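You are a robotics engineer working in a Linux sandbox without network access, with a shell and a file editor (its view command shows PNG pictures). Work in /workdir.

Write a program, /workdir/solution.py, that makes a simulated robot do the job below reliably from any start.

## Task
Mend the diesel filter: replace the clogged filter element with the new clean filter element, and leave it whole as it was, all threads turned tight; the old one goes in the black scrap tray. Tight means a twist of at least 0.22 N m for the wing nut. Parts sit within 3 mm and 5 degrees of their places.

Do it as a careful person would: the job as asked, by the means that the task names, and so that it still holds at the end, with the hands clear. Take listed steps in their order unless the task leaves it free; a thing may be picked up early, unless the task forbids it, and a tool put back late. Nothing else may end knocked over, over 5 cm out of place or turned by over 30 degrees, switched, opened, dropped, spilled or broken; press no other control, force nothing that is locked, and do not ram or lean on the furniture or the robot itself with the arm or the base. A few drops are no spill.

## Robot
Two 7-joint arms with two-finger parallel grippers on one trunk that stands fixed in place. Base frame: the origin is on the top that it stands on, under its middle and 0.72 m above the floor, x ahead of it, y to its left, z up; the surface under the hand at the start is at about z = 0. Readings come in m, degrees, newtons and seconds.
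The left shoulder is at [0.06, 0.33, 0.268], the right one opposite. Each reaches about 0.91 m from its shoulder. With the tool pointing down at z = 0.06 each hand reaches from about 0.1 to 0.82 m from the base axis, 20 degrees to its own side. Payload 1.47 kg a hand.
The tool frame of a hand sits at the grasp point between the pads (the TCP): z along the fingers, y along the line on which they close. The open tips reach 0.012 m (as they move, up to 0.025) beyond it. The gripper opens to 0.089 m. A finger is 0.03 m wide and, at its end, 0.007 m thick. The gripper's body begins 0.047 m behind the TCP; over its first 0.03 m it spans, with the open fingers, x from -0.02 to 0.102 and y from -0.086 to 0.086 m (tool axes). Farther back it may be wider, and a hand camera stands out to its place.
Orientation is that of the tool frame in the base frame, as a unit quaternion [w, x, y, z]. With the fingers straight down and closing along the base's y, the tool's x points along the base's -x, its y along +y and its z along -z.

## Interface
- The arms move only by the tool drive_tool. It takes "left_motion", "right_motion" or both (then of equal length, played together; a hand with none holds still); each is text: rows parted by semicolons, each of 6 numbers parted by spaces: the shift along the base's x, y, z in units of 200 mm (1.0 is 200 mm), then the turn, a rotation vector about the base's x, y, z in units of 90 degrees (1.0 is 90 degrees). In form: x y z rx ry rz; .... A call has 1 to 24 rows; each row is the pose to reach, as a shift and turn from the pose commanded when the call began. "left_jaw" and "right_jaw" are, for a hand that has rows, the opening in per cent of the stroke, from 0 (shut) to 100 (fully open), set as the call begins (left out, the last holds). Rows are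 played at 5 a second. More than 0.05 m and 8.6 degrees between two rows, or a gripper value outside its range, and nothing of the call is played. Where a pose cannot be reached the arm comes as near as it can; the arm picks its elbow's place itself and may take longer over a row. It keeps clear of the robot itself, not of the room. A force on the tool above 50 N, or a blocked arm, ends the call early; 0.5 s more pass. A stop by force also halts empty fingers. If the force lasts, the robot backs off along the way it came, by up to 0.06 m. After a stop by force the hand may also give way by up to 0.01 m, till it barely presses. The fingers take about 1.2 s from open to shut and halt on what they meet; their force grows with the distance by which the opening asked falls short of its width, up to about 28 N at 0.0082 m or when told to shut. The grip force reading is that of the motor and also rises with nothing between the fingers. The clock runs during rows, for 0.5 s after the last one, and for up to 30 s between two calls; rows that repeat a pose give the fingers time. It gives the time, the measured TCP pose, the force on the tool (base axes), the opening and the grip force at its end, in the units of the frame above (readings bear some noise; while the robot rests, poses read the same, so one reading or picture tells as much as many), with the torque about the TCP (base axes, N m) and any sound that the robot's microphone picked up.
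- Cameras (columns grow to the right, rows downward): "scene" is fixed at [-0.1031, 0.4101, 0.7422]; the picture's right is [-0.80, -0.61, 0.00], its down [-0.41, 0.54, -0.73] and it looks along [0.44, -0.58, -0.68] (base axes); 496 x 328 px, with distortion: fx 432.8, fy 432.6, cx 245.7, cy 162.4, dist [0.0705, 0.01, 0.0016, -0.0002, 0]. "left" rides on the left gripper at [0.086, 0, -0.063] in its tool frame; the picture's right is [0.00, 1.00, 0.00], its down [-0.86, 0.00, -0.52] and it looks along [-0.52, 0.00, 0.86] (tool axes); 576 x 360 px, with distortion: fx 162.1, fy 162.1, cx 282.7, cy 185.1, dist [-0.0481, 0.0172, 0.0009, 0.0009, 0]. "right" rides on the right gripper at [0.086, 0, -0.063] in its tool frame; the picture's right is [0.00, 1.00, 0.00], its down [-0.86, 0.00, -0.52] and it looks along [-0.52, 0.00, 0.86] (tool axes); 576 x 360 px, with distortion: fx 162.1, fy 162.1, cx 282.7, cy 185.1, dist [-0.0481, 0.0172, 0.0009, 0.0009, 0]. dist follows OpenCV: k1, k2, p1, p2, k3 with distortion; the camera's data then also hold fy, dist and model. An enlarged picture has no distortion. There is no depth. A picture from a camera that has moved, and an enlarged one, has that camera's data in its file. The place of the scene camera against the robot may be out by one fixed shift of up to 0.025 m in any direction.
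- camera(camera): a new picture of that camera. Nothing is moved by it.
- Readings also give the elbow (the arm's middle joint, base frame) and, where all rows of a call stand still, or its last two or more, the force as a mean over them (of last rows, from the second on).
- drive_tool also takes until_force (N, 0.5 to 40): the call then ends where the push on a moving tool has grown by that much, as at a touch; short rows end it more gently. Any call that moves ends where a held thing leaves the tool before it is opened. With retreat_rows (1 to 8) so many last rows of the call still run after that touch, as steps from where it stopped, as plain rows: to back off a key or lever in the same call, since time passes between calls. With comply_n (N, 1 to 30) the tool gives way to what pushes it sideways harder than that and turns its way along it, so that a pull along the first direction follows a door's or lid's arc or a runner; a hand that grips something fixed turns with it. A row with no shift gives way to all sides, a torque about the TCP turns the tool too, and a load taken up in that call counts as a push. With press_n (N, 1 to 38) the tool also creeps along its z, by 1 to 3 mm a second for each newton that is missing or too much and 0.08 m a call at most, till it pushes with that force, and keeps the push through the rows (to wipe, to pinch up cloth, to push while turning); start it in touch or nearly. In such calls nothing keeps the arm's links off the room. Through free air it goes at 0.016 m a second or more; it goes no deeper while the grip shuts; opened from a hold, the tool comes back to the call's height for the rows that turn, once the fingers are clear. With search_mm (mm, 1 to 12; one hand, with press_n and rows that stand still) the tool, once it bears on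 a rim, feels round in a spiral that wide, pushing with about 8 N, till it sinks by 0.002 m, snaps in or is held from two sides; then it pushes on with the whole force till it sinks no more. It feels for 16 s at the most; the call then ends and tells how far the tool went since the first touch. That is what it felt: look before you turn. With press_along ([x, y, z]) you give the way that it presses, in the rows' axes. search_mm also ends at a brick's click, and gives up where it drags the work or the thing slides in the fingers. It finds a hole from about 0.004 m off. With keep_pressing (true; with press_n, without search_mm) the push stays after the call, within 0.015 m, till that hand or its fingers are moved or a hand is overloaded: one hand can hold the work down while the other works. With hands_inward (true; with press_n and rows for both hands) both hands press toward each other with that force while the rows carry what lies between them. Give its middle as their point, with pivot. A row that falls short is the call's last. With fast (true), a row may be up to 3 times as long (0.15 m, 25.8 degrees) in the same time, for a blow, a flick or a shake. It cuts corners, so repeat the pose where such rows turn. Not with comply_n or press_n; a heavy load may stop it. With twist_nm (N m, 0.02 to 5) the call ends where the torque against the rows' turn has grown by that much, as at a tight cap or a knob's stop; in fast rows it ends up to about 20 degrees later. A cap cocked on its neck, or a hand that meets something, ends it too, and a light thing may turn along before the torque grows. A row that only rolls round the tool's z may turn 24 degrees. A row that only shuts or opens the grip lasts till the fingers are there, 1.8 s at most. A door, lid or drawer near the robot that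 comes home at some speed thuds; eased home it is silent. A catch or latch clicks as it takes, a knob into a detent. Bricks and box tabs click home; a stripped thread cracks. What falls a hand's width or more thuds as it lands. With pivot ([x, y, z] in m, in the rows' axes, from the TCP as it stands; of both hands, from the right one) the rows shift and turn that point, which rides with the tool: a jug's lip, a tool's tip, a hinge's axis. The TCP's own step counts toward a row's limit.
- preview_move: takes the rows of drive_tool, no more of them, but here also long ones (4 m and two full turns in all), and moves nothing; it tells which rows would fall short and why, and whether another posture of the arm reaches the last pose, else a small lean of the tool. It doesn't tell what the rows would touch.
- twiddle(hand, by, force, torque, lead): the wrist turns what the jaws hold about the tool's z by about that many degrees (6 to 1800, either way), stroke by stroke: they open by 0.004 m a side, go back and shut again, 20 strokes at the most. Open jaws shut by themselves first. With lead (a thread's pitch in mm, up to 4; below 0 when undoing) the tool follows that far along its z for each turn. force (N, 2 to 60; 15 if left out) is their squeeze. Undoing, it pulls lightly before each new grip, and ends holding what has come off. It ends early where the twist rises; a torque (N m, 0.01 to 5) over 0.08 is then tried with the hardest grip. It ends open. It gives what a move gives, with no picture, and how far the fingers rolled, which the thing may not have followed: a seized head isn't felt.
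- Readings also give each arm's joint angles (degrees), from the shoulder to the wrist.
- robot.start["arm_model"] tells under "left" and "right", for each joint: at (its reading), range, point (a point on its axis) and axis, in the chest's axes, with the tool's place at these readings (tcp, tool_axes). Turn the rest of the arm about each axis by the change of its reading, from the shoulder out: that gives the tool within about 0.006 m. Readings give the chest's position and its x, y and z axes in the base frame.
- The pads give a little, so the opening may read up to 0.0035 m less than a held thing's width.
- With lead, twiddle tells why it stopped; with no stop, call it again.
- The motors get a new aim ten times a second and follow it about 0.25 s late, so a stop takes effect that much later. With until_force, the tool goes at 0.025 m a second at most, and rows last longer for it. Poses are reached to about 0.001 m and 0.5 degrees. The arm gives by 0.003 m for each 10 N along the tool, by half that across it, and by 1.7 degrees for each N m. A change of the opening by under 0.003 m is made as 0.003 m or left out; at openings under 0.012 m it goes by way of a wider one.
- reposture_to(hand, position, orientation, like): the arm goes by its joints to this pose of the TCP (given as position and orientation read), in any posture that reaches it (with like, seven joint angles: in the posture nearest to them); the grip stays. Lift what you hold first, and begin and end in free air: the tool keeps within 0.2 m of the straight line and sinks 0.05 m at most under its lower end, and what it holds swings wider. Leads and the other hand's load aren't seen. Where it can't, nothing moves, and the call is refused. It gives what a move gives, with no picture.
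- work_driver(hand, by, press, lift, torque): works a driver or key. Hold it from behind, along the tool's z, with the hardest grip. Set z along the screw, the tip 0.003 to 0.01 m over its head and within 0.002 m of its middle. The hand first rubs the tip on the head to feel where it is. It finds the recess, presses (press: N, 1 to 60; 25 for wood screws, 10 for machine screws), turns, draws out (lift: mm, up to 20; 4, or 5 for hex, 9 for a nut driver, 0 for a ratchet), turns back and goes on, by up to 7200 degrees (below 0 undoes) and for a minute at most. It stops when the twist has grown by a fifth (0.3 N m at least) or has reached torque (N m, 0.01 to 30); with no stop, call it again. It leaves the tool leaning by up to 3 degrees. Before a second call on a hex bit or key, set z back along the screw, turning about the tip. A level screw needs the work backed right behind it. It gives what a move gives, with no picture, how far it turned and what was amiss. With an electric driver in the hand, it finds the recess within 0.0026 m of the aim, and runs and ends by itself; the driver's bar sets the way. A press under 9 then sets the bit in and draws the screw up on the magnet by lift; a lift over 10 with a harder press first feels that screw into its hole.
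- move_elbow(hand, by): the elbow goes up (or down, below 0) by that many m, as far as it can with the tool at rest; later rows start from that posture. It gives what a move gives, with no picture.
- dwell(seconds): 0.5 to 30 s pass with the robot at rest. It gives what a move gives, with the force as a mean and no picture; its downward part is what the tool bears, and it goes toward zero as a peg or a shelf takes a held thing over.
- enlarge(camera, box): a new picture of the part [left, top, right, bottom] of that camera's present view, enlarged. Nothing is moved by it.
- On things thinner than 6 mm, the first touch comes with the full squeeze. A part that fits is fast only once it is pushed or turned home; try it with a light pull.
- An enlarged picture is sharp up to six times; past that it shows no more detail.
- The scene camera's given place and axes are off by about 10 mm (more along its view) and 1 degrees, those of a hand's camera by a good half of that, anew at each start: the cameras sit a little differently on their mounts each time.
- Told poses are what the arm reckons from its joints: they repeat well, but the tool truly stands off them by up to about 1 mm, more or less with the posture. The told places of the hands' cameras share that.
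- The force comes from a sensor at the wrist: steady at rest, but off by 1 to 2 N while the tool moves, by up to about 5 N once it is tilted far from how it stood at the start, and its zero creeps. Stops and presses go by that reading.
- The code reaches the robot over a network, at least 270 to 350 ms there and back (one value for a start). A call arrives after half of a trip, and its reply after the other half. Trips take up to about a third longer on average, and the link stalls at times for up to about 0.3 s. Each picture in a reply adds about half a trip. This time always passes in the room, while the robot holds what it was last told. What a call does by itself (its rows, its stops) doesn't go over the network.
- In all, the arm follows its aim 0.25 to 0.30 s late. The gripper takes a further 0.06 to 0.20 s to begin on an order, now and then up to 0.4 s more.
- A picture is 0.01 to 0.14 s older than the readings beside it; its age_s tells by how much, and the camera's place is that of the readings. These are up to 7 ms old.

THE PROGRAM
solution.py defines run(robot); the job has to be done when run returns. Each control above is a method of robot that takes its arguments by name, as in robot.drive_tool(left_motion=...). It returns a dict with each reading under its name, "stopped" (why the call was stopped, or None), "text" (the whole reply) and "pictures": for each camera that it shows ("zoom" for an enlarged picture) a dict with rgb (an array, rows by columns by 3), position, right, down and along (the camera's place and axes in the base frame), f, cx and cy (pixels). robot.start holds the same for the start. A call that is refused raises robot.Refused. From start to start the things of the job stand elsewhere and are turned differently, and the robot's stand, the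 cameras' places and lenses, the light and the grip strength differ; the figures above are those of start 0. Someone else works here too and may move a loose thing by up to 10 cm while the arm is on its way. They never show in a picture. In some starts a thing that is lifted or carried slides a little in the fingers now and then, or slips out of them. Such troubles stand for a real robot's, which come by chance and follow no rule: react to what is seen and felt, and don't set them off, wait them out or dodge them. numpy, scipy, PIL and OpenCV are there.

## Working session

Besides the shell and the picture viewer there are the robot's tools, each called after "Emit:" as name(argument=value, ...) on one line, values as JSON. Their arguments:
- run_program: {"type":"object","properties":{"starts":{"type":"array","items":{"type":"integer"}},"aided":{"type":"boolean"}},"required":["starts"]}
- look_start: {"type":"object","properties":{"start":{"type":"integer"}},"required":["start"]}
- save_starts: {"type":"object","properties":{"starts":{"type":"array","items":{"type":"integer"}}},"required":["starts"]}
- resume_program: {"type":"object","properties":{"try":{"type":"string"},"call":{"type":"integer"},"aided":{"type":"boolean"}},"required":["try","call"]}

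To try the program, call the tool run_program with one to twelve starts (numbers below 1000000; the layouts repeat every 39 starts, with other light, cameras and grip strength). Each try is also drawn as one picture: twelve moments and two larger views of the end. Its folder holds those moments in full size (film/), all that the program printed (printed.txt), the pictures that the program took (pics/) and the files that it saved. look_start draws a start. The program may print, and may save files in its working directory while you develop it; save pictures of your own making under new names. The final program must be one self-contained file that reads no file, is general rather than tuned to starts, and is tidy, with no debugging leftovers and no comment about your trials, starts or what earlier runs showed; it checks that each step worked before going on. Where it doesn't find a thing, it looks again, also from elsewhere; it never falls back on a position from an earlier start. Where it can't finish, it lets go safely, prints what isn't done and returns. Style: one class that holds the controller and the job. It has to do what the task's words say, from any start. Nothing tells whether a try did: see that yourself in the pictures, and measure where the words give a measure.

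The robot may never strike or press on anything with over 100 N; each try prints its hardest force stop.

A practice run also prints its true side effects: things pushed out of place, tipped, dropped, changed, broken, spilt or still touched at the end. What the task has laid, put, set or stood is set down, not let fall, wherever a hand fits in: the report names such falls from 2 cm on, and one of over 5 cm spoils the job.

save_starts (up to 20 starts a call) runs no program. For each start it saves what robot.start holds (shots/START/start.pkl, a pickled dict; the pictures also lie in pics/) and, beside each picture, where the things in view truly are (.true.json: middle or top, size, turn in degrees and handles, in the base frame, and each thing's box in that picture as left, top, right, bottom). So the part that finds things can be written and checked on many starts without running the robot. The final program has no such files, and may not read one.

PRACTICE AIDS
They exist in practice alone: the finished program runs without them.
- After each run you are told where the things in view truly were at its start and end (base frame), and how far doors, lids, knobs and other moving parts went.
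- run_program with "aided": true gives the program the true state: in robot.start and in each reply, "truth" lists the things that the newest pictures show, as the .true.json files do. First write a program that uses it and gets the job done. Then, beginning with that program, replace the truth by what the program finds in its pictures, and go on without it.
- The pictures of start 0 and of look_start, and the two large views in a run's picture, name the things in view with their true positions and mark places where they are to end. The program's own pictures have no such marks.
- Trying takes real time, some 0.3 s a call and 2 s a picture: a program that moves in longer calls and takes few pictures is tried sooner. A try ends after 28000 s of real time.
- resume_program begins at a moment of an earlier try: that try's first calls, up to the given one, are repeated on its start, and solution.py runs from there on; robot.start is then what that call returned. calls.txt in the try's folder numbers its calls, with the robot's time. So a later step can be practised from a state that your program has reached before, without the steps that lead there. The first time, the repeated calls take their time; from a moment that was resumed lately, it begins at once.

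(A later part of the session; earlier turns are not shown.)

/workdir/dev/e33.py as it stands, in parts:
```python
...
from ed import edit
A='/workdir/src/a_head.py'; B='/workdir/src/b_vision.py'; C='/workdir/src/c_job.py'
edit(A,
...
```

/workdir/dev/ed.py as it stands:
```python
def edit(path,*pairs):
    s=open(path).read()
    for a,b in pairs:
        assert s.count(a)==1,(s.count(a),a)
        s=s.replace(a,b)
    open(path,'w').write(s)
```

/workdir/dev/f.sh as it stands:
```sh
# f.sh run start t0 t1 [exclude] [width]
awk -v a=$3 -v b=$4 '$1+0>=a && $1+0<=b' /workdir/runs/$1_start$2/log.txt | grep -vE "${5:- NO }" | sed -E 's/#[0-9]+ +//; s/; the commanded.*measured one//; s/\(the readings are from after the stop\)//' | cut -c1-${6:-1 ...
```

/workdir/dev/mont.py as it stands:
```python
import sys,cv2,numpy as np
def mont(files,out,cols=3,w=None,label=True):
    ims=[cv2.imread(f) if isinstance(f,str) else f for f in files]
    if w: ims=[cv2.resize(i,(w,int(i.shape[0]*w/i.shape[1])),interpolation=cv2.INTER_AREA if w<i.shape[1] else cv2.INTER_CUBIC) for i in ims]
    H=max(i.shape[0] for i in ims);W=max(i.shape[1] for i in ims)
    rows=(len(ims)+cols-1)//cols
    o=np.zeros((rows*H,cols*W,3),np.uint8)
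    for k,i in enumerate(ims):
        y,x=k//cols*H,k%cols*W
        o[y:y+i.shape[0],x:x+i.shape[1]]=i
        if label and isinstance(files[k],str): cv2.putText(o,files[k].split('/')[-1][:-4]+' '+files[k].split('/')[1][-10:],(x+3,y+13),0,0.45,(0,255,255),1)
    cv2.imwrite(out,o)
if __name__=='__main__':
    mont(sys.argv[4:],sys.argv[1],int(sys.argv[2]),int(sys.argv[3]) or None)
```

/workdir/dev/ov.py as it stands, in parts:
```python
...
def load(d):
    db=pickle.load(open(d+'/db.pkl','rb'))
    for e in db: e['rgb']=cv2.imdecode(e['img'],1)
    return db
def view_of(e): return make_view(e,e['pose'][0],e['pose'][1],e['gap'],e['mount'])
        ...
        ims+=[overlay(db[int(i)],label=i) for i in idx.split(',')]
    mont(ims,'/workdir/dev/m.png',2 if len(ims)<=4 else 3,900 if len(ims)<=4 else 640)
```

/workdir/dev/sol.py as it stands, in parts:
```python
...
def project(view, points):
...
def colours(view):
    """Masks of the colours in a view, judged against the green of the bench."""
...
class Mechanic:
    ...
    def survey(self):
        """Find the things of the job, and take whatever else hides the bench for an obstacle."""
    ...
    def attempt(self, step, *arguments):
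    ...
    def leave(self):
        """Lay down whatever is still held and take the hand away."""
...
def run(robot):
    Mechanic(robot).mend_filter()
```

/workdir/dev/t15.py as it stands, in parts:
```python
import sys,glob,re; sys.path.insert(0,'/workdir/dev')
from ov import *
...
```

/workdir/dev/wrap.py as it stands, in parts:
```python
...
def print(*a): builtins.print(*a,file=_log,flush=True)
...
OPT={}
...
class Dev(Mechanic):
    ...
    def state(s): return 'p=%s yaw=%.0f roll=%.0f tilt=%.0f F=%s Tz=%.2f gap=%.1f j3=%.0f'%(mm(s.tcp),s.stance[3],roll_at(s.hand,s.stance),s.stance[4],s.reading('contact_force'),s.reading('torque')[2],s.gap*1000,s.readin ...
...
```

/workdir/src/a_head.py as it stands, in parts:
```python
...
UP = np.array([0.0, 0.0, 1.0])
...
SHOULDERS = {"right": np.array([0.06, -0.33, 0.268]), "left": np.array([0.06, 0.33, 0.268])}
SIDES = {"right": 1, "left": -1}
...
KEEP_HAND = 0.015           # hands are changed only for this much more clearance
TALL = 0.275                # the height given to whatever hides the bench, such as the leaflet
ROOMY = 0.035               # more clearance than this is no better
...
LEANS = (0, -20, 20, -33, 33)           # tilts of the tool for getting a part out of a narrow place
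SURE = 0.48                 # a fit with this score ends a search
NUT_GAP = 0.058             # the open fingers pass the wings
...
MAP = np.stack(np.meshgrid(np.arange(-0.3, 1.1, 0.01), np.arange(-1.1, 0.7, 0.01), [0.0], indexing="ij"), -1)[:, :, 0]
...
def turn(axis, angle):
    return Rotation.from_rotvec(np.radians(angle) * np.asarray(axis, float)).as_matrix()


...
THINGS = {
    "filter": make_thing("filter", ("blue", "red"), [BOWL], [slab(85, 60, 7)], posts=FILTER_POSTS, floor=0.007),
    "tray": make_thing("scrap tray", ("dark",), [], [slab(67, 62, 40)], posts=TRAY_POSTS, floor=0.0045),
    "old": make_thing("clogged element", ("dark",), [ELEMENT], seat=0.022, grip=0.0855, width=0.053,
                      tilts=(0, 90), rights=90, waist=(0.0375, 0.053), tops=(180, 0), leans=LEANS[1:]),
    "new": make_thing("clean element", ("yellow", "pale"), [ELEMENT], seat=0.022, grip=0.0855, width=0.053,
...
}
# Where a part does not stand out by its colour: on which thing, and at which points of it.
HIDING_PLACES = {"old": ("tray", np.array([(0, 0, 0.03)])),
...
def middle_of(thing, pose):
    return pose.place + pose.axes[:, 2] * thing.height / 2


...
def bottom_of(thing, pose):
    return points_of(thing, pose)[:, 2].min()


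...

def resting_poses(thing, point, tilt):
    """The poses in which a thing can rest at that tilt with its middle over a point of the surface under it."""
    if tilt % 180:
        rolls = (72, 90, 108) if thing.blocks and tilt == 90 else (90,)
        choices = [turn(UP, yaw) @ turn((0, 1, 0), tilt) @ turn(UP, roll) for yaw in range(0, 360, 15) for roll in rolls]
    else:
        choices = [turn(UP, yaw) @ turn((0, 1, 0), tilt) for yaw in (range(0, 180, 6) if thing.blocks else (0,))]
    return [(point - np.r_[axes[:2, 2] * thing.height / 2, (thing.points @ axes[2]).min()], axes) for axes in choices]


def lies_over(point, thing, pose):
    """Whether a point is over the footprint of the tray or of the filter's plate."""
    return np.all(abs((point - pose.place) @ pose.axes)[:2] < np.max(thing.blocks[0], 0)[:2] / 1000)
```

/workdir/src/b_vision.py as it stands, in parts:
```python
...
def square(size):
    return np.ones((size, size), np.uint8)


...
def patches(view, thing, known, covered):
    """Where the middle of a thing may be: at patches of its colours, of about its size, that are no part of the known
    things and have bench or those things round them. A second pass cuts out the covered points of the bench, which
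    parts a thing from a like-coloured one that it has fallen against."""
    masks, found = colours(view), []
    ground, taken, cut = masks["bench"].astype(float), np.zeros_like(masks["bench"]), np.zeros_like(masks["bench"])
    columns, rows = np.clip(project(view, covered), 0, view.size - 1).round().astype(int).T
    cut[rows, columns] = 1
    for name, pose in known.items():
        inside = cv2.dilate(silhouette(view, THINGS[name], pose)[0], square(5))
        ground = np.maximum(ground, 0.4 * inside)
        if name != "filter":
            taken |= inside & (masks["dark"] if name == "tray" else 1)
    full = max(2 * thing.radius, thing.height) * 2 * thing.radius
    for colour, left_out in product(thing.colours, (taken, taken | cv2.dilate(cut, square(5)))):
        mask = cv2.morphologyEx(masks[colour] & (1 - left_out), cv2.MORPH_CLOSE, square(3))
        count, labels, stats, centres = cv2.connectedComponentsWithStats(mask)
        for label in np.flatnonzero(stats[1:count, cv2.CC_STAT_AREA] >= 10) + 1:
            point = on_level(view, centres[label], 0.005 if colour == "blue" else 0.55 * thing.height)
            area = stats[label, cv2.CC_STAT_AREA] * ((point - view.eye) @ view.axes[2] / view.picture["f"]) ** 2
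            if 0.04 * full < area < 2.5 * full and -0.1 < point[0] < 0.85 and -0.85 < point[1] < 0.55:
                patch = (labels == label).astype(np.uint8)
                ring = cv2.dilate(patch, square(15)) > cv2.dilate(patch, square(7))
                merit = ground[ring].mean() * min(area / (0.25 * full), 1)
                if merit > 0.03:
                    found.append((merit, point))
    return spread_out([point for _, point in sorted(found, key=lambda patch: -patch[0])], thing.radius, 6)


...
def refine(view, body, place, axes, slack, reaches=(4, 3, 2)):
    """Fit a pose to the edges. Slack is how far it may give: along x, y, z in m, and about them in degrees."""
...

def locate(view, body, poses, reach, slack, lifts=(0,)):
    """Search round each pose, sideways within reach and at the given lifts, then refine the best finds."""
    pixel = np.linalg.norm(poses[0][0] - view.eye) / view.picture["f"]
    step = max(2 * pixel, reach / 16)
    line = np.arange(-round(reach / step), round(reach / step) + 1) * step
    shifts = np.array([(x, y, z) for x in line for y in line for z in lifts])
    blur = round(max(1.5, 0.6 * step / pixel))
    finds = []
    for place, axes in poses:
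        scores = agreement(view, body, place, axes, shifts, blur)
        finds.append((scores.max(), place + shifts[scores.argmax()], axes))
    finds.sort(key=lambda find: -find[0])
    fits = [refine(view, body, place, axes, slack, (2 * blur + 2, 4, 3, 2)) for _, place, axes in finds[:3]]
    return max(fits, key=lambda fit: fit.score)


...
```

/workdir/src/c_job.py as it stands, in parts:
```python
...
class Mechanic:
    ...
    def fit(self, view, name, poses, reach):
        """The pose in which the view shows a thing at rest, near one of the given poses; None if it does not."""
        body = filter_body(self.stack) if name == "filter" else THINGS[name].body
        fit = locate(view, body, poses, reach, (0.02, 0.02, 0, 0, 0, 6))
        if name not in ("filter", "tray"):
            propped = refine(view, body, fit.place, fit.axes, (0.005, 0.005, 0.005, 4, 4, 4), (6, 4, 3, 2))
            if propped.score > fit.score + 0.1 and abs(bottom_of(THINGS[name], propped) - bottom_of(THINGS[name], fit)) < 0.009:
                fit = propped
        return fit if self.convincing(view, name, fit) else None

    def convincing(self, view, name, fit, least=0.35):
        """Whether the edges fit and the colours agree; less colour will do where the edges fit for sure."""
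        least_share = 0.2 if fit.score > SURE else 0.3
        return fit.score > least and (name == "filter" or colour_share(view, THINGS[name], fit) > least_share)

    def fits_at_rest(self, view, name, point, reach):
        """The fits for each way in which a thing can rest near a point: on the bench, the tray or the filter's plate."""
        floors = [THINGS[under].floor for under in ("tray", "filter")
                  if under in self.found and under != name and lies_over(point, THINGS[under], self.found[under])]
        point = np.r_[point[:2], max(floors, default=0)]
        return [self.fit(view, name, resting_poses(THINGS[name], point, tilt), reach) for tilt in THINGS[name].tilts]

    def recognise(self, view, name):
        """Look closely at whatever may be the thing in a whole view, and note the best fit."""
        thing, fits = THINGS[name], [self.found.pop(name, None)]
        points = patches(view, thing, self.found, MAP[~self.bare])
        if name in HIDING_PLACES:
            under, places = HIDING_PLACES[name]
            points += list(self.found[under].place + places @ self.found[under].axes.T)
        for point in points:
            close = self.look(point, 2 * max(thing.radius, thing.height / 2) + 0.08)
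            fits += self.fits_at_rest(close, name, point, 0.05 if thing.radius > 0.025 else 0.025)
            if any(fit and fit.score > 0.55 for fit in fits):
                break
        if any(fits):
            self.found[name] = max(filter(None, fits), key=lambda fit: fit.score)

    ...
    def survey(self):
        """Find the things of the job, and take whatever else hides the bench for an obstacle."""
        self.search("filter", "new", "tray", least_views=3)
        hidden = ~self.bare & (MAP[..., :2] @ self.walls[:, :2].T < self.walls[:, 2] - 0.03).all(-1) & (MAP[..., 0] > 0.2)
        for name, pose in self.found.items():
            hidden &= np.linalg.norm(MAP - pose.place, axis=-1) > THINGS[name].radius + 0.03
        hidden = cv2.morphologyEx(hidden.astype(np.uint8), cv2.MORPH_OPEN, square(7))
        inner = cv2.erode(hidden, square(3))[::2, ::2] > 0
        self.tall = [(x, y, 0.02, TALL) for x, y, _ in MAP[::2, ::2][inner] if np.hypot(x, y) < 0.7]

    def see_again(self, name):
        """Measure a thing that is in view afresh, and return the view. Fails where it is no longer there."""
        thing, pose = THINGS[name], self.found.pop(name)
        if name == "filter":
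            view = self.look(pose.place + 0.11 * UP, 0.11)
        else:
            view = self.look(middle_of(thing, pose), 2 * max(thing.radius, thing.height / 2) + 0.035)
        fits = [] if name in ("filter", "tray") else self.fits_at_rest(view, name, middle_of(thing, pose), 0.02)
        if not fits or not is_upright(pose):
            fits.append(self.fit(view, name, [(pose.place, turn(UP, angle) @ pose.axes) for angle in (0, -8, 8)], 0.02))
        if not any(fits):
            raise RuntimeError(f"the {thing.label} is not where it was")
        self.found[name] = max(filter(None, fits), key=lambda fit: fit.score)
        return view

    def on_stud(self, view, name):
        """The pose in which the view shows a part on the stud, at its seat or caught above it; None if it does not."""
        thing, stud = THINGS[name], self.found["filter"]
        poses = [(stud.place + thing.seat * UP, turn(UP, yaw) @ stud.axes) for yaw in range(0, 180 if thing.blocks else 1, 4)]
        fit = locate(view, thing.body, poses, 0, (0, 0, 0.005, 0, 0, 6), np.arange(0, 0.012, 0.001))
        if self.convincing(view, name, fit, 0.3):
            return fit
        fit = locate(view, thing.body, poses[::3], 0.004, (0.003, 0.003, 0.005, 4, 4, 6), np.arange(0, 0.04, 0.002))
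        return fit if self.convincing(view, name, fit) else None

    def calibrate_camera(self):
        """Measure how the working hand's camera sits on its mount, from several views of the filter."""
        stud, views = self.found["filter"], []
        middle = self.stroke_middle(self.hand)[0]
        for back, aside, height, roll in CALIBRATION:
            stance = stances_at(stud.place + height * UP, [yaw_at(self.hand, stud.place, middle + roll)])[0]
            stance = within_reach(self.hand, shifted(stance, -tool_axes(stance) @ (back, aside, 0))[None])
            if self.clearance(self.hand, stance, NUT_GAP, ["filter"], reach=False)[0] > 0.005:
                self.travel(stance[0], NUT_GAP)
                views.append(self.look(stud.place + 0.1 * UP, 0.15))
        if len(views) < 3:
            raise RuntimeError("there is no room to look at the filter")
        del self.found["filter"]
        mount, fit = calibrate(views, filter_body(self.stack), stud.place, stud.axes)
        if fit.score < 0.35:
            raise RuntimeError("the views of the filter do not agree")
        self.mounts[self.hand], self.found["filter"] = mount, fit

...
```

```bash
cd /workdir && cat > /tmp/e.py <<'EOF'
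import sys; sys.path.insert(0,'/workdir/dev')
from ed import edit
edit('/workdir/src/a_head.py',
('''SURE = 0.48                 # a fit with this score ends a search''','''SURE = 0.44                 # a fit with this score ends a search'''),
('''TALL = 0.275                # the height given to whatever hides the bench, such as the leaflet''',
 '''TALL = 0.275                # the height of the leaflet, which leans back from its foot'''),
('''def resting_poses(thing, point, tilt):
    """The poses in which a thing can rest at that tilt with its middle over a point of the surface under it."""
    if tilt % 180:
        rolls = (72, 90, 108) if thing.blocks and tilt == 90 else (90,)
        choices = [turn(UP, yaw) @ turn((0, 1, 0), tilt) @ turn(UP, roll) for yaw in range(0, 360, 15) for roll in rolls]
    else:
        choices = [turn(UP, yaw) @ turn((0, 1, 0), tilt) for yaw in (range(0, 180, 6) if thing.blocks else (0,))]
    return [(point - np.r_[axes[:2, 2] * thing.height / 2, (thing.points @ axes[2]).min()], axes) for axes in choices]
''','''def poses_over(point, thing, angles):
    """The poses of a thing, for each yaw, tilt and roll, with its middle over a point of the surface that it touches."""
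    choices = Rotation.from_euler("ZYZ", angles, degrees=True).as_matrix()
    return [(point - np.r_[axes[:2, 2] * thing.height / 2, (thing.points @ axes[2]).min()], axes) for axes in choices]


def resting_angles(thing, tilt):
    """The ways in which a thing can rest by itself at that tilt."""
    if tilt % 180 == 0:
        return [(yaw, tilt, 0) for yaw in (range(0, 180, 6) if thing.blocks else (0,))]
    rolls = (72, 90, 108) if thing.blocks and tilt == 90 else (90,)
    return [(yaw, tilt, roll) for yaw in range(0, 360, 15) for roll in rolls]


def leaning_angles(thing):
    """The ways in which a thing can lean against another, in coarse steps."""
    step, rolls = (24, np.arange(0, 180, 22.5)) if thing.blocks else (12, (0,))
    return [(yaw, tilt, roll) for tilt in range(18, 170, step) for roll in rolls
            for yaw in np.linspace(0, 360, int(360 / step * np.sin(np.radians(tilt))) + 1, endpoint=False)]
'''))
edit('/workdir/src/b_vision.py',
('''def locate(view, body, poses, reach, slack, lifts=(0,)):
    """Search round each pose, sideways within reach and at the given lifts, then refine the best finds."""
    pixel = np.linalg.norm(poses[0][0] - view.eye) / view.picture["f"]
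    step = max(2 * pixel, reach / 16)''','''def locate(view, body, poses, reach, slack, lifts=(0,)):
    """Search round each pose, sideways within reach and at the given lifts, then refine the best finds."""
    pixel = np.linalg.norm(poses[0][0] - view.eye) / view.picture["f"]
    step, kept = (reach / 10, 8) if len(poses) > 200 else (max(2 * pixel, reach / 16), 3)'''),
('''    fits = [refine(view, body, place, axes, slack, (2 * blur + 2, 4, 3, 2)) for _, place, axes in finds[:3]]''',
 '''    fits = [refine(view, body, place, axes, slack, (2 * blur + 2,) * 2 + (4, 3, 2)) for _, place, axes in finds[:kept]]'''),
('''    things and have bench or those things round them. A second pass cuts out the covered points of the bench, which
    parts a thing from a like-coloured one that it has fallen against."""''',
'''    things and have bench or those things round them. To part a thing from a like-coloured one that it has fallen
    against, further passes cut out the covered points of the bench, and whatever is broad."""'''),
('''    for colour, left_out in product(thing.colours, (taken, taken | cv2.dilate(cut, square(5)))):
        mask = cv2.morphologyEx(masks[colour] & (1 - left_out), cv2.MORPH_CLOSE, square(3))''',
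'''    broad = cv2.morphologyEx(1 - masks["bench"], cv2.MORPH_OPEN, cv2.getStructuringElement(cv2.MORPH_ELLIPSE, (21, 21)))
    for colour, left_out in product(thing.colours, (0, cv2.dilate(cut, square(5)), broad)):
        mask = cv2.morphologyEx(masks[colour] & (1 - (taken | left_out)), cv2.MORPH_CLOSE, square(3))'''))
edit('/workdir/src/c_job.py',
('''    def convincing(self, view, name, fit, least=0.35):''','''    def convincing(self, view, name, fit, least=0.32):'''),
('''        if self.convincing(view, name, fit, 0.3):''','''        if self.convincing(view, name, fit, 0.25):'''),
('''        if fit.score < 0.35:
            raise RuntimeError("the views of the filter''','''        if fit.score < 0.32:
            raise RuntimeError("the views of the filter'''),
('''    def fits_at_rest(self, view, name, point, reach):
        """The fits for each way in which a thing can rest near a point: on the bench, the tray or the filter's plate."""
        floors = [THINGS[under].floor for under in ("tray", "filter")
                  if under in self.found and under != name and lies_over(point, THINGS[under], self.found[under])]
        point = np.r_[point[:2], max(floors, default=0)]
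        return [self.fit(view, name, resting_poses(THINGS[name], point, tilt), reach) for tilt in THINGS[name].tilts]
''','''    def fits_near(self, view, name, point, reach):
        """The fits for a thing near a point of the bench, the tray or the filter's plate: for each way in which it
        can rest by itself and, if none is sure, for a part that leans against something."""
        thing = THINGS[name]
        floors = [THINGS[under].floor for under in ("tray", "filter")
                  if under in self.found and under != name and lies_over(point, THINGS[under], self.found[under])]
        point = np.r_[point[:2], max(floors, default=0)]
        fits = [self.fit(view, name, poses_over(point, thing, resting_angles(thing, tilt)), reach) for tilt in thing.tilts]
        if name in PARTS and not any(fit and fit.score > SURE for fit in fits):
            poses = poses_over(point, thing, leaning_angles(thing))
            fit = locate(view, thing.body, poses, 0.8 * reach, (0.005, 0.005, 0.002, 12, 12, 12))
            if self.convincing(view, name, fit, SURE) and abs(bottom_of(thing, fit) - point[2]) < 0.009:
                fits.append(fit)
        return fits
'''),
('''        if name not in ("filter", "tray"):
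            propped''','''        if name in PARTS:
            propped'''),
('''fits += self.fits_at_rest(close,''','''fits += self.fits_near(close,'''),
('''            if any(fit and fit.score > 0.55 for fit in fits):''','''            if any(fit and fit.score > SURE + 0.07 for fit in fits):'''),
('''        fits = [] if name in ("filter", "tray") else self.fits_at_rest(view, name, middle_of(thing, pose), 0.02)''',
 '''        fits = self.fits_near(view, name, middle_of(thing, pose), 0.02) if name in PARTS else []'''),
('''        inner = cv2.erode(hidden, square(3))[::2, ::2] > 0
        self.tall = [(x, y, 0.02, TALL) for x, y, _ in MAP[::2, ::2][inner] if np.hypot(x, y) < 0.7]
''','''        depth = 0.01 * cv2.dilate(np.cumsum(hidden, 0, dtype=float), np.ones((1, 15), np.uint8))
        posts = np.dstack([MAP[..., :2], np.full(depth.shape, 0.02), np.minimum(0.03 + 2 * depth, TALL)])
        inner = (cv2.erode(hidden, square(3)) > 0) & (np.linalg.norm(MAP, axis=-1) < 0.7)
        self.tall = list(posts[::2, ::2][inner[::2, ::2]])
'''))
edit('/workdir/src/a_head.py',
('''# Where a part does not stand out''','''PARTS = ("nut", "cup", "lid", "new", "old")
# Where a part does not stand out'''))
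EOF
python3 /tmp/e.py; sed -i 's/least=0.35/least=0.32/' dev/wrap.py; python3 dev/build.py final; cat >> dev/t15.py <<'EOF'
st=pickle.load(open('/workdir/runs/027_start42/state.pkl','rb')); db=load('/workdir/runs/027_start42')
for i,e in enumerate(db):
    if e.get('dist') is not None and 612<e['t']<930:
        known={k:st['found'][k] for k in('filter','tray','old')}
        pts=patches(view_of(e),THINGS['nut'],known,MAP[~st['bare']]); print(i,[i for i,p in enumerate(pts) if abs(p-(0.528,-0.043,0))[:2].max()<0.025],np.round(pts,2)[:,:2].tolist())
EOF
sed -i 's/02\[2-9\]/02[2-6]/' dev/t15.py; python3 dev/t15.py | cut -c1-250 | grep -v '{}'
```

```text
022_start0 {('nut', 334.0, (0.302, -0.084)): '1'}
022_start10 {('cup', 434.0, (0.319, 0.047)): '0'}
022_start15 {('cup', 413.0, (0.262, 0.046)): '0'}
022_start16 {('new', 100.0, (0.47, -0.127)): '1', ('new', 146.0, (0.44, -0.345)): '0'}
022_start21 {('new', 460.0, (0.319, 0.118)): '0'}
022_start29 {('old', 445.0, (0.283, -0.09)): '0010000300003001000100000'}
022_start3 {('nut', 421.0, (0.293, -0.12)): '0', ('nut', 421.0, (0.245, -0.146)): '0'}
022_start36 {('old', 479.0, (0.381, 0.024)): '0', ('old', 561.0, (0.395, 0.015)): '0', ('old', 561.0, (0.387, -0.27)): '------------------'}
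022_start4 {('nut', 330.0, (0.301, 0.118)): '0', ('nut', 330.0, (0.292, 0.121)): '0101100101000110'}
022_start5 {('lid', 373.0, (0.468, 0.087)): '0'}
022_start8 {('cup', 419.0, (0.42, 0.007)): '0', ('cup', 470.0, (0.301, 0.241)): '0'}
024_start0 {('nut', 335.0, (0.266, -0.064)): '1', ('nut', 872.0, (0.502, 0.202)): '1', ('nut', 1016.0, (0.403, 0.094)): '0', ('nut', 1133.0, (0.521, -0.135)): '11--0-11--0-21--0-'}
024_start10 {('cup', 543.0, (0.217, 0.066)): '0', ('cup', 627.0, (0.429, 0.049)): '0', ('cup', 678.0, (0.314, -0.048)): '0', ('cup', 771.0, (0.278, -0.063)): '0', ('cup', 916.0, (0.36, -0.099)): '0', ('cup', 970.0, (0.248, -0.14)): '0'}
024_start11 {('lid', 388.0, (0.298, -0.121)): '0', ('lid', 388.0, (0.302, -0.598)): '0'}
024_start16 {('new', 128.0, (0.478, -0.136)): '0', ('new', 177.0, (0.467, -0.556)): '0', ('new', 177.0, (0.334, -0.342)): '2'}
024_start21 {('new', 469.0, (0.322, 0.121)): '0', ('new', 469.0, (0.28, 0.159)): '0000'}
024_start29 {('old', 476.0, (0.36, -0.076)): '0', ('old', 476.0, (0.336, -0.087)): '0'}
024_start3 {('nut', 333.0, (0.402, -0.105)): '0', ('nut', 377.0, (0.318, -0.136)): '0', ('nut', 418.0, (0.125, -0.001)): '01-0-01-0-01-0-01-0--1-0-'}
024_start4 {('nut', 326.0, (0.235, 0.231)): '0', ('nut', 374.0, (0.278, 0.135)): '0', ('nut', 425.0, (0.195, 0.234)): '0'}
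024_start5 {('lid', 385.0, (0.386, 0.039)): '0', ('lid', 385.0, (0.13, 0.133)): '0000'}
024_start7 {('nut', 368.0, (0.473, 0.046)): '0'}
024_start8 {('cup', 466.0, (0.448, -0.014)): '0', ('cup', 535.0, (0.244, 0.132)): '0'}
025_start0 {('nut', 333.0, (0.265, 0.125)): '10', ('nut', 418.0, (0.247, 0.099)): '20', ('nut', 604.0, (0.35, 0.091)): '1', ('nut', 737.0, (0.454, 0.039)): '1', ('nut', 840.0, (0.402, 0.05)): '10', ('nut', 926.0, (0.257, 0.148)): '1'}
025_start11 {('lid', 384.0, (0.183, -0.131)): '0', ('lid', 488.0, (0.272, 0.059)): '00', ('lid', 594.0, (0.348, -0.177)): '0000000000000000000000000000000000000000'}
025_start15 {('cup', 397.0, (0.265, 0.071)): '0', ('cup', 397.0, (0.541, -0.355)): '0', ('cup', 660.0, (0.175, 0.194)): '0', ('cup', 818.0, (0.265, -0.061)): '0'}
025_start19 {('lid', 387.0, (0.088, 0.039)): '0'}
025_start21 {('new', 94.0, (0.289, 0.108)): '0', ('new', 135.0, (0.277, 0.009)): '2', ('new', 175.0, (0.317, 0.177)): '0', ('new', 213.0, (0.259, 0.117)): '0', ('new', 251.0, (0.319, 0.029)): '0'}
025_start29 {('old', 436.0, (0.35, -0.003)): '0'}
025_start3 {('nut', 322.0, (0.479, 0.098)): '011', ('nut', 322.0, (0.386, 0.024)): '0', ('nut', 553.0, (0.148, 0.223)): '0'}
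025_start4 {('nut', 362.0, (0.134, 0.147)): '0', ('nut', 730.0, (0.16, -0.066)): '0', ('nut', 730.0, (0.146, -0.071)): '02', ('nut', 730.0, (0.131, -0.142)): '1'}
025_start5 {('lid', 384.0, (0.494, -0.017)): '00000'}
025_start7 {('nut', 378.0, (0.443, -0.013)): '0'}
025_start8 {('cup', 446.0, (0.326, -0.32)): '0', ('cup', 592.0, (0.262, 0.043)): '0', ('cup', 724.0, (0.306, -0.34)): '0', ('cup', 938.0, (0.287, 0.072)): '0', ('cup', 1089.0, (0.304, -0.345)): '0'}
026_start0 {('nut', 332.0, (0.343, 0.014)): '1', ('nut', 377.0, (0.356, -0.103)): '1', ('nut', 429.0, (0.328, 0.023)): '1', ('nut', 550.0, (0.278, -0.145)): '1', ('nut', 696.0, (0.415, 0.08)): '1', ('nut', 784.0, (0.296, -0.008)): '12111211'}
026_start10 {('nut', 390.0, (0.307, 0.126)): '0', ('nut', 536.0, (0.204, -0.115)): '01', ('nut', 805.0, (0.319, -0.227)): '0', ('nut', 805.0, (0.283, -0.363)): '0', ('nut', 805.0, (0.198, -0.406)): '0'}
026_start13 {('nut', 377.0, (0.445, -0.147)): '0', ('nut', 510.0, (0.424, -0.167)): '0', ('nut', 683.0, (0.293, 0.103)): '10', ('nut', 683.0, (0.287, 0.113)): '10', ('nut', 968.0, (0.329, -0.17)): '2-32243222'}
026_start16 {('new', 163.0, (0.489, -0.236)): '0', ('new', 163.0, (0.33, 0.014)): '2', ('new', 346.0, (0.318, -0.057)): '0', ('new', 394.0, (0.376, -0.118)): '00', ('new', 465.0, (0.334, -0.161)): '1', ('new', 510.0, (0.342, -0.34)): '2', ('new', 510
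026_start17 {('cup', 419.0, (0.255, -0.051)): '00', ('cup', 473.0, (0.454, -0.162)): '0', ('cup', 473.0, (0.421, -0.361)): '0', ('cup', 473.0, (0.216, 0.111)): '0', ('cup', 833.0, (0.426, -0.156)): '0', ('cup', 963.0, (0.236, -0.185)): '0'}
026_start20 {('lid', 376.0, (0.498, 0.362)): '0', ('lid', 376.0, (0.449, 0.313)): '0', ('lid', 561.0, (0.402, -0.464)): '0', ('lid', 725.0, (0.289, 0.216)): '0', ('lid', 834.0, (0.34, 0.025)): '0'}
026_start25 {('lid', 417.0, (0.166, 0.266)): '0'}
026_start28 {('new', 106.0, (0.312, 0.053)): '0', ('new', 157.0, (0.472, -0.147)): '0', ('new', 204.0, (0.31, 0.019)): '0', ('new', 256.0, (0.251, -0.048)): '0', ('new', 294.0, (0.393, -0.317)): '001000', ('new', 294.0, (0.22, 0.009)): '0', ('new', 5
026_start30 {('old', 462.0, (0.352, -0.049)): '0'}
026_start5 {('lid', 431.0, (0.499, 0.022)): '0'}
026_start6 {('cup', 440.0, (0.384, 0.031)): '0', ('cup', 565.0, (0.305, 0.088)): '0', ('cup', 688.0, (0.369, 0.015)): '0', ('cup', 688.0, (0.409, 0.206)): '0', ('cup', 828.0, (0.269, -0.158)): '00-00000000000000000000000000000-0000000'}
026_start8 {('nut', 393.0, (0.302, -0.102)): '1', ('nut', 444.0, (0.327, 0.27)): '1', ('nut', 495.0, (0.293, -0.102)): '0', ('nut', 545.0, (0.232, 0.167)): '0', ('nut', 654.0, (0.186, 0.218)): '0', ('nut', 797.0, (0.196, -0.097)): '0'}
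64 [] [[0.14, 0.03], [0.13, 0.37], [0.03, 0.52], [-0.04, 0.33], [-0.0, -0.41], [-0.02, -0.3]]
75 [] [[0.5, 0.13], [0.13, -0.09], [-0.08, 0.31], [0.31, -0.62], [0.01, 0.5], [0.51, 0.06]]
86 [] [[0.13, 0.06], [-0.0, -0.51], [-0.06, 0.3], [-0.02, 0.11], [-0.01, -0.1], [0.18, -0.13]]
95 [] [[-0.04, 0.33], [0.39, -0.64], [0.2, 0.05], [0.35, -0.62], [0.14, 0.01], [-0.05, -0.2]]
106 [] [[0.13, 0.51], [0.15, 0.38], [-0.04, 0.33], [0.3, -0.02], [0.23, 0.06], [-0.01, -0.3]]
119 [] [[0.14, 0.03], [0.13, 0.38], [0.04, 0.52], [-0.04, 0.33], [-0.06, -0.27], [-0.0, -0.41]]
130 [] [[0.5, 0.13], [0.13, -0.09], [-0.08, 0.31], [0.51, 0.06], [0.48, 0.17], [0.32, -0.61]]
141 [] [[0.2, -0.12], [0.13, 0.07], [-0.0, -0.11], [-0.06, 0.3], [-0.0, -0.51], [-0.02, 0.11]]
152 [] [[-0.04, 0.33], [0.4, -0.64], [0.15, 0.01], [0.35, -0.62], [0.2, 0.05], [-0.06, 0.07]]
162 [] [[0.13, 0.52], [-0.04, 0.34], [0.12, -0.39], [0.3, -0.02], [0.23, 0.06], [-0.01, -0.3]]
```

```bash
cd /workdir && cat > /tmp/a.py <<'EOF'
import sys; sys.path.insert(0,'/workdir/dev')
from ov import *
import sol
sol.spread_out0=sol.spread_out
sol.spread_out=lambda p,d,c: sol.spread_out0(p,d,40)
st=pickle.load(open('/workdir/runs/027_start42/state.pkl','rb')); db=load('/workdir/runs/027_start42')
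ims=[]
for i in (64,86,106):
    e=db[i]; v=view_of(e)
    known={k:st['found'][k] for k in('filter','tray','old')}
    pts=patches(v,THINGS['nut'],known,MAP[~st['bare']]); print(i,len(pts),[i for i,p in enumerate(pts) if abs(p-(0.528,-0.043,0))[:2].max()<0.025])
    im=cv2.resize(e['rgb'][...,::-1],None,fx=1.5,fy=1.5)
    for k,p in enumerate(pts):
        q=(project(v,p)*1.5).astype(int).tolist(); cv2.circle(im,q,8,(0,255,255),1); cv2.putText(im,str(k),(q[0]+8,q[1]+8),0,0.5,(0,0,255),2)
    ims.append(im)
m=colours(v); ims.append(cv2.resize(np.dstack([m['bench'],m['grey'],cv2.morphologyEx(1 - m["bench"], cv2.MORPH_OPEN, cv2.getStructuringElement(cv2.MORPH_ELLIPSE, (21, 21)))])*200,None,fx=1.5,fy=1.5))
mont(ims,'/workdir/dev/m.png',2,864)
EOF
python3 /tmp/a.py
```

```text
64 11 [10]
86 16 [15]
106 17 [12]
```

View /workdir/dev/m.png

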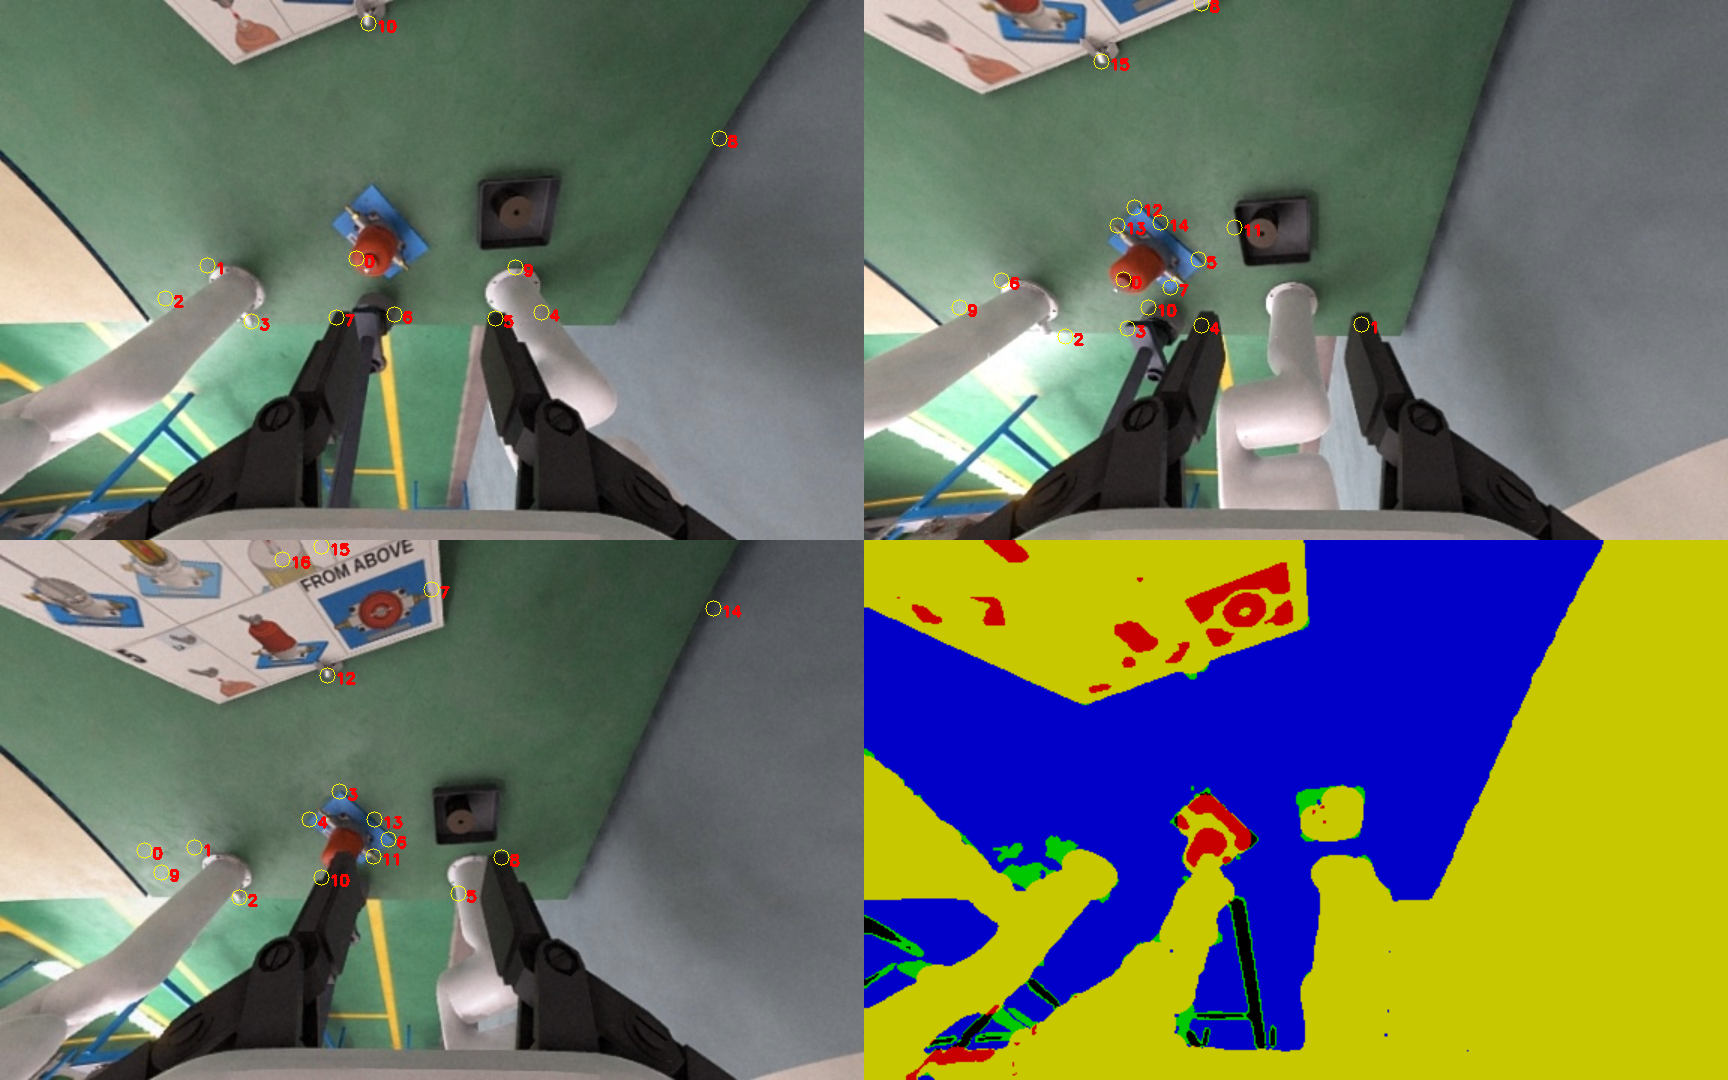

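```bash
cd /workdir && cat > /tmp/e.py <<'EOF'
import sys; sys.path.insert(0,'/workdir/dev')
from ed import edit
edit('/workdir/src/b_vision.py',
('''            if 0.04 * full < area < 2.5 * full and -0.1 < point[0] < 0.85 and -0.85 < point[1] < 0.55:''',
'''            to_arm = min(np.linalg.norm((point - shoulder)[:2]) for shoulder in SHOULDERS.values())
            if 0.04 * full < area < 2.5 * full and point[0] > -0.02 and 0.11 < to_arm < 0.75:'''),
('''thing.radius, 6)''','''thing.radius, 10)'''))
EOF
python3 /tmp/e.py; python3 dev/build.py final; python3 /tmp/a.py; cat > dev/h_lost.py <<'EOF'
    def test(s):
        s.hand='right'; s.stack=['new','cup','lid']; s.scrapped=True
        s.walls=np.array(OPT['walls']); s.mounts={'right':np.array(OPT['mount'])}
        s.bare=cv2.imdecode(np.frombuffer(bytes.fromhex(OPT['bare']),np.uint8),0)>0
        s.found={k:SimpleNamespace(place=np.array(p),axes=np.array(a),score=0.6) for k,(p,a) in OPT['found'].items()}
        s.survey()
        s.attempt(s.tighten_nut); s.leave()
_init=Dev.__init__
def _i(s,robot):
    st=dict(robot.start); pics={}
    for h in SIDES: r=robot.camera(camera=h); pics[h]=r['pictures'][h]
    st.update(robot.dwell(seconds=0.5)); st['pictures']=pics
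    class R:
        def __getattr__(_,k): return st if k=='start' else getattr(robot,k)
    _init(s,R()); s.search0=s.search
    def srch(*n,least_views=0):
        if not least_views: s.search0(*n)
    s.search=srch
Dev.__init__=_i
EOF
python3 - <<'EOF'
import pickle,cv2,numpy as np,subprocess
st=pickle.load(open('/workdir/runs/027_start42/state.pkl','rb'))
o=dict(main='test',jpg=1,walls=st['walls'].tolist(),mount=st['mounts']['right'].tolist(),bare=bytes(cv2.imencode('.png',st['bare'].astype(np.uint8))[1]).hex(),found={k:(st['found'][k].place.tolist(),st['found'][k].axes.tolist()) for k in('filter','tray','old')})
subprocess.run(['python3','/workdir/dev/build.py','dev',repr(o),'/workdir/dev/h_lost.py'])
EOF
```

```text
64 6 [5]
86 15 [14]
106 15 [10]
```

Emit:
resume_program(try="027_start42", call=323, aided=true)

```text
start 42: the program ran to its end; ended at 1113 s after 116 calls; force stops 0; side effects: none; picture: runs/029_start42/film.png
truly, at the start (base frame, m): filter bowl middle [0.196, -0.031, 0.076], turned -140.0 degrees; clean filter element middle [0.286, 0.177, 0.038], turned -66.0 degrees; filter lid middle [0.196, -0.031, 0.091], turned -140.0 degrees; wing nut middle [0.196, -0.031, 0.147], turned -140.0 degrees; scrap top [0.249, -0.294, 0.004], turned -85.0 degrees; black scrap tray middle [0.249, -0.294, 0.02], turned -85.0 degrees; leaflet middle [0.623, -0.004, 0.133], turned -75.0 degrees
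truly, at the end (base frame, m): filter bowl middle [0.195, -0.031, 0.076], turned -140.0 degrees; filter lid middle [0.196, -0.031, 0.091], turned -129.0 degrees; wing nut middle [0.534, -0.041, 0.009], turned -105.0 degrees; clogged filter element middle [0.267, -0.275, 0.042], turned 164.0 degrees; scrap top [0.249, -0.294, 0.004], turned -85.0 degrees; leaflet middle [0.639, 0.002, 0.133], turned -74.0 degrees; black scrap tray middle [0.249, -0.294, 0.02], turned -85.0 degrees
```

```bash
cd /workdir && sh dev/f.sh 029 42 0 2000 " NO " 190; tail -3 runs/029_start42/log.txt
```

```text
 616 survey
 616 tighten_nut
 616 put_on nut
 627 recognise nut
 627 fit[13] nut ok s=0.36 c=0.58 [200.3 22.2 29.8] y-66 t173 err=[-327.0 64.0 5.4] tilt=61
 730 recognise nut
 730 fit[17] nut ok s=0.52 c=0.22 [505.2 86.8 31.0] y113 t131 err=[-19.0 121.9 10.5] tilt=61
 730 choose nut {'right': (35, 0), 'left': (35, 7)}
 730 use right
 730 fetch nut
 730 pick_up nut
 730 hold moving [510.2 77.0 36.6] roll -148 tilt -20 release -20 merit -27.7
 777 FAIL pick_up the wing nut is not where it was p=[492.1 74.2 88.3] yaw=10 roll=-147 tilt=-20 F=[ 0.8 -0.1  0.1] Tz=0.01 gap=70.0 j3=17
Trying again: the wing nut is not where it was.
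 777 back_off
 789 tighten_nut
 789 put_on nut
 796 elbow [ 51.5 -27.3  12.6 146.1   7.1  60.7 -10.7]
 803 recognise nut
 803 fit[26] nut ok s=0.46 c=0.55 [538.7 -43.6 18.8] y178 t174 err=[11.4 0.5 -5.6] tilt=61
 803 choose nut {'right': (35, 0), 'left': (35, 7)}
 803 use right
 803 fetch nut
 803 pick_up nut
 803 hold moving [545.3 -42.3 31.1] roll -149 tilt -20 release -20 merit -32.5
 914 fit[32] nut ok s=0.47 c=0.94 [519.5 -38.6 7.8] y88 t61 err=[0.9 0.9 0.4] tilt=61
 926 feel 3 to z 36.2 TOUCH p=[527.0 -43.1 58.1] yaw=0 roll=-149 tilt=-20 F=[0.4 0.1 0.1] Tz=-0.02 gap=70.0 j3=-5
 926 FAIL pick_up the open fingers have met something p=[527.0 -43.1 58.1] yaw=0 roll=-149 tilt=-20 F=[0.4 0.1 0.1] Tz=-0.02 gap=70.0 j3=-5
Trying again: the open fingers have met something.
 926 back_off
 930 tighten_nut
 930 put_on nut
 930 choose nut {'right': (35, 0), 'left': (35, 7)}
 930 use right
 930 fetch nut
 930 pick_up nut
 930 hold moving [534.6 -43.0 36.2] roll -149 tilt -20 release -20 merit -23.2
 934 fit[33] nut ok s=0.47 c=0.91 [520.1 -38.5 8.1] y83 t71 err=[0.4 1.0 -0.1] tilt=70
 946 feel 3 to z 35.9 TOUCH p=[529.8 -42.7 59.7] yaw=-0 roll=-148 tilt=-20 F=[0.4 0.2 0.1] Tz=-0.02 gap=70.0 j3=-2
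 946 FAIL pick_up the open fingers have met something p=[529.8 -42.7 59.7] yaw=-0 roll=-148 tilt=-20 F=[0.4 0.2 0.1] Tz=-0.02 gap=70.0 j3=-2
Trying again: the open fingers have met something.
 946 back_off
 950 tighten_nut
 950 put_on nut
 950 choose nut {'right': (35, 0), 'left': (35, 7)}
 950 use right
 950 fetch nut
 950 pick_up nut
 950 hold moving [532.0 -43.5 36.6] roll 1 tilt 33 release 33 merit -26.5
 963 swung p=[506.2 -58.5 205.4] yaw=-150 roll=1 tilt=33 F=[ 0.8 -0.1  0.2] Tz=0.02 gap=70.0 j3=-2 [ 32.7  -4.2  -1.6 140.2  -3.7  11.1   4.2]
 965 fit[34] nut ok s=0.52 c=0.84 [520.1 -39.2 8.8] y81 t74 err=[-0.3 0.5 -0.1] tilt=74
 965 fit[34] nut ok s=0.52 c=0.84 [520.1 -39.2 8.6] y81 t74 err=[-0.3 0.5 -0.2] tilt=74
 977 feel 3 to z 37.1 TOUCH p=[527.3 -46.8 47.0] yaw=-150 roll=1 tilt=33 F=[0.6 0.  0.1] Tz=0.02 gap=70.0 j3=-8
 977 FAIL pick_up the open fingers have met something p=[527.3 -46.8 47.0] yaw=-150 roll=1 tilt=33 F=[0.6 0.  0.1] Tz=0.02 gap=70.0 j3=-8
Trying again: the open fingers have met something.
 977 back_off
 984 swung p=[526.2 -46.5 205.2] yaw=-150 roll=1 tilt=-0 F=[0.5 0.  0.1] Tz=-0.01 gap=88.7 j3=1 [ 30.3  15.6   1.1 101.   -0.3  63.5   1.5]
 984 tighten_nut
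 984 put_on nut
 984 choose nut {'right': (35, 0), 'left': (35, 7)}
 984 use right
 984 fetch nut
 984 pick_up nut
 984 hold moving [537.7 -43.4 36.4] roll -149 tilt -20 release -20 merit -30.8
1004 fit[35] nut ok s=0.48 c=0.86 [521.0 -38.3 8.6] y80 t77 err=[-0.3 0.5 0.2] tilt=77
1004 fit[35] nut ok s=0.41 c=0.87 [520.7 -38.3 8.8] y82 t74 err=[-0.7 0.4 0.9] tilt=77
1014 feel 3 to z 36.1 TOUCH p=[532.1 -42.9 53.2] yaw=0 roll=-149 tilt=-20 F=[0.4 0.2 0. ] Tz=-0.02 gap=70.0 j3=5
1014 FAIL pick_up the open fingers have met something p=[532.1 -42.9 53.2] yaw=0 roll=-149 tilt=-20 F=[0.4 0.2 0. ] Tz=-0.02 gap=70.0 j3=5
Trying again: the open fingers have met something.
1014 back_off
1019 tighten_nut
1019 put_on nut
1019 choose nut {'right': (35, 0), 'left': (35, 7)}
1019 use right
1019 fetch nut
1019 pick_up nut
1019 hold moving [538.4 -39.9 36.1] roll 1 tilt 20 release 20 merit -31.2
1035 swung p=[521.9 -48.9 204.9] yaw=-150 roll=1 tilt=20 F=[0.6 0.  0. ] Tz=0.01 gap=70.0 j3=4 [ 27.1   2.7   4.4 124.9  -1.5  32.4   2.5]
1038 fit[36] nut ok s=0.51 c=0.78 [521.3 -38.7 8.6] y79 t77 err=[0.0 0.0 0.2] tilt=79
1048 feel 3 to z 36.1 TOUCH p=[533.8 -43.5 53.5] yaw=-150 roll=1 tilt=20 F=[0.4 0.3 0.2] Tz=-0.01 gap=70.0 j3=0
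1048 FAIL pick_up the open fingers have met something p=[533.8 -43.5 53.5] yaw=-150 roll=1 tilt=20 F=[0.4 0.3 0.2] Tz=-0.01 gap=70.0 j3=0
Trying again: the open fingers have met something.
1048 back_off
1054 swung p=[533.0 -43.5 206.0] yaw=-150 roll=1 tilt=0 F=[ 0.3  0.1 -0.1] Tz=-0.01 gap=88.7 j3=1 [29.9 16.9  1.4 99.1 -0.3 64.   1.3]
1054 tighten_nut
1054 put_on nut
1054 choose nut {'right': (35, 0), 'left': (35, 7)}
1054 use right
1054 fetch nut
1054 pick_up nut
1054 hold moving [533.9 -43.3 36.8] roll 1 tilt 33 release 33 merit -32.1
1060 swung p=[508.1 -58.3 205.1] yaw=-150 roll=1 tilt=33 F=[1.  0.3 0.5] Tz=0.01 gap=70.0 j3=2 [ 29.3  -3.9   1.7 140.   -3.4  10.8   4.3]
1062 fit[37] nut ok s=0.34 c=0.74 [521.1 -39.1 9.0] y79 t90 err=[-0.6 0.7 -1.0] tilt=82
1062 fit[37] nut ok s=0.37 c=0.74 [522.5 -37.7 8.6] y78 t77 err=[0.1 0.8 1.2] tilt=82
1074 feel 3 to z 36.8 TOUCH p=[531.6 -44.3 43.3] yaw=-150 roll=1 tilt=33 F=[0.7 0.2 0.3] Tz=0.01 gap=70.0 j3=-10
1074 FAIL pick_up the open fingers have met something p=[531.6 -44.3 43.3] yaw=-150 roll=1 tilt=33 F=[0.7 0.2 0.3] Tz=0.01 gap=70.0 j3=-10
Trying again: the open fingers have met something.
1074 back_off
1081 swung p=[532.1 -43.5 205.8] yaw=-150 roll=1 tilt=-0 F=[ 0.3  0.3 -0.1] Tz=0.00 gap=88.7 j3=-1 [32.3 16.7 -1.2 99.3  0.3 64.   1. ]
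1081 tighten_nut
1081 put_on nut
1081 choose nut {'right': (35, 0), 'left': (35, 7)}
1081 use right
1081 fetch nut
1081 pick_up nut
1081 hold moving [540.4 -42.1 36.1] roll -149 tilt -20 release -20 merit -31.0
1101 fit[38] nut ok s=0.42 c=0.78 [523.1 -37.6 9.0] y76 t90 err=[0.2 0.5 -0.0] tilt=87
1101 fit[38] nut ok s=0.32 c=0.77 [521.4 -37.1 8.6] y79 t77 err=[-1.9 0.6 2.2] tilt=87
1113 feel 3 to z 36.3 TOUCH p=[538.2 -41.6 52.2] yaw=-0 roll=-149 tilt=-20 F=[ 0.3  0.3 -0.2] Tz=-0.02 gap=70.0 j3=4
1113 FAIL pick_up the open fingers have met something p=[538.2 -41.6 52.2] yaw=-0 roll=-149 tilt=-20 F=[ 0.3  0.3 -0.2] Tz=-0.02 gap=70.0 j3=4
Traceback (most recent call last):
  File "solution.py", line 1614, in run
    try: (getattr(d,OPT['main']) if 'main' in OPT else d.mend_filter)()
         ~~~~~~~~~~~~~~~~~~~~~~~~~~~~~~~~~~~~~~~~~~~~~~~~~~~~~~~~~~~~^^
  File "solution.py", line 1587, in test
    s.attempt(s.tighten_nut); s.leave()
    ~~~~~~~~~^^^^^^^^^^^^^^^
  File "solution.py", line 1474, in attempt
    return step(*arguments)
  File "solution.py", line 1605, in g
    try: return f(s,*a,**k)
                ~^^^^^^^^^^
  File "solution.py", line 1385, in tighten_nut
    self.put_on("nut")
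    ~~~~~~~~~~~^^^^^^^
  File "solution.py", line 1605, in g
    try: return f(s,*a,**k)
                ~^^^^^^^^^^
  File "solution.py", line 1443, in put_on
    self.fetch(name)
    ~~~~~~~~~~^^^^^^
  File "solution.py", line 1605, in g
    try: return f(s,*a,**k)
                ~^^^^^^^^^^
  File "solution.py", line 1236, in fetch
    self.pick_up(name)
    ~~~~~~~~~~~~^^^^^^
  File "solution.py", line 1605, in g
    try: return f(s,*a,**k)
                ~^^^^^^^^^^
  File "solution.py", line 1221, in pick_up
    if self.take_as_planned(name, planned):
       ~~~~~~~~~~~~~~~~~~~~^^^^^^^^^^^^^^^
  File "solution.py", line 1209, in take_as_planned
    self.grip_at(hold.stances[turns.argmin()], hold.width, hold.purpose)
    ~~~~~~~~~~~~^^^^^^^^^^^^^^^^^^^^^^^^^^^^^^^^^^^^^^^^^^^^^^^^^^^^^^^^
  File "solution.py", line 1168, in grip_at
    raise RuntimeError("the open fingers have met something")
RuntimeError: the open fingers have met something

END real 571 cpu 267 elbow-wall 0.217 right put_on 1 elbow-dev 0.07 right put_on 32
RuntimeError: the open fingers have met something

END real 571 cpu 267 elbow-wall 0.217 right put_on 1 elbow-dev 0.07 right put_on 32
```

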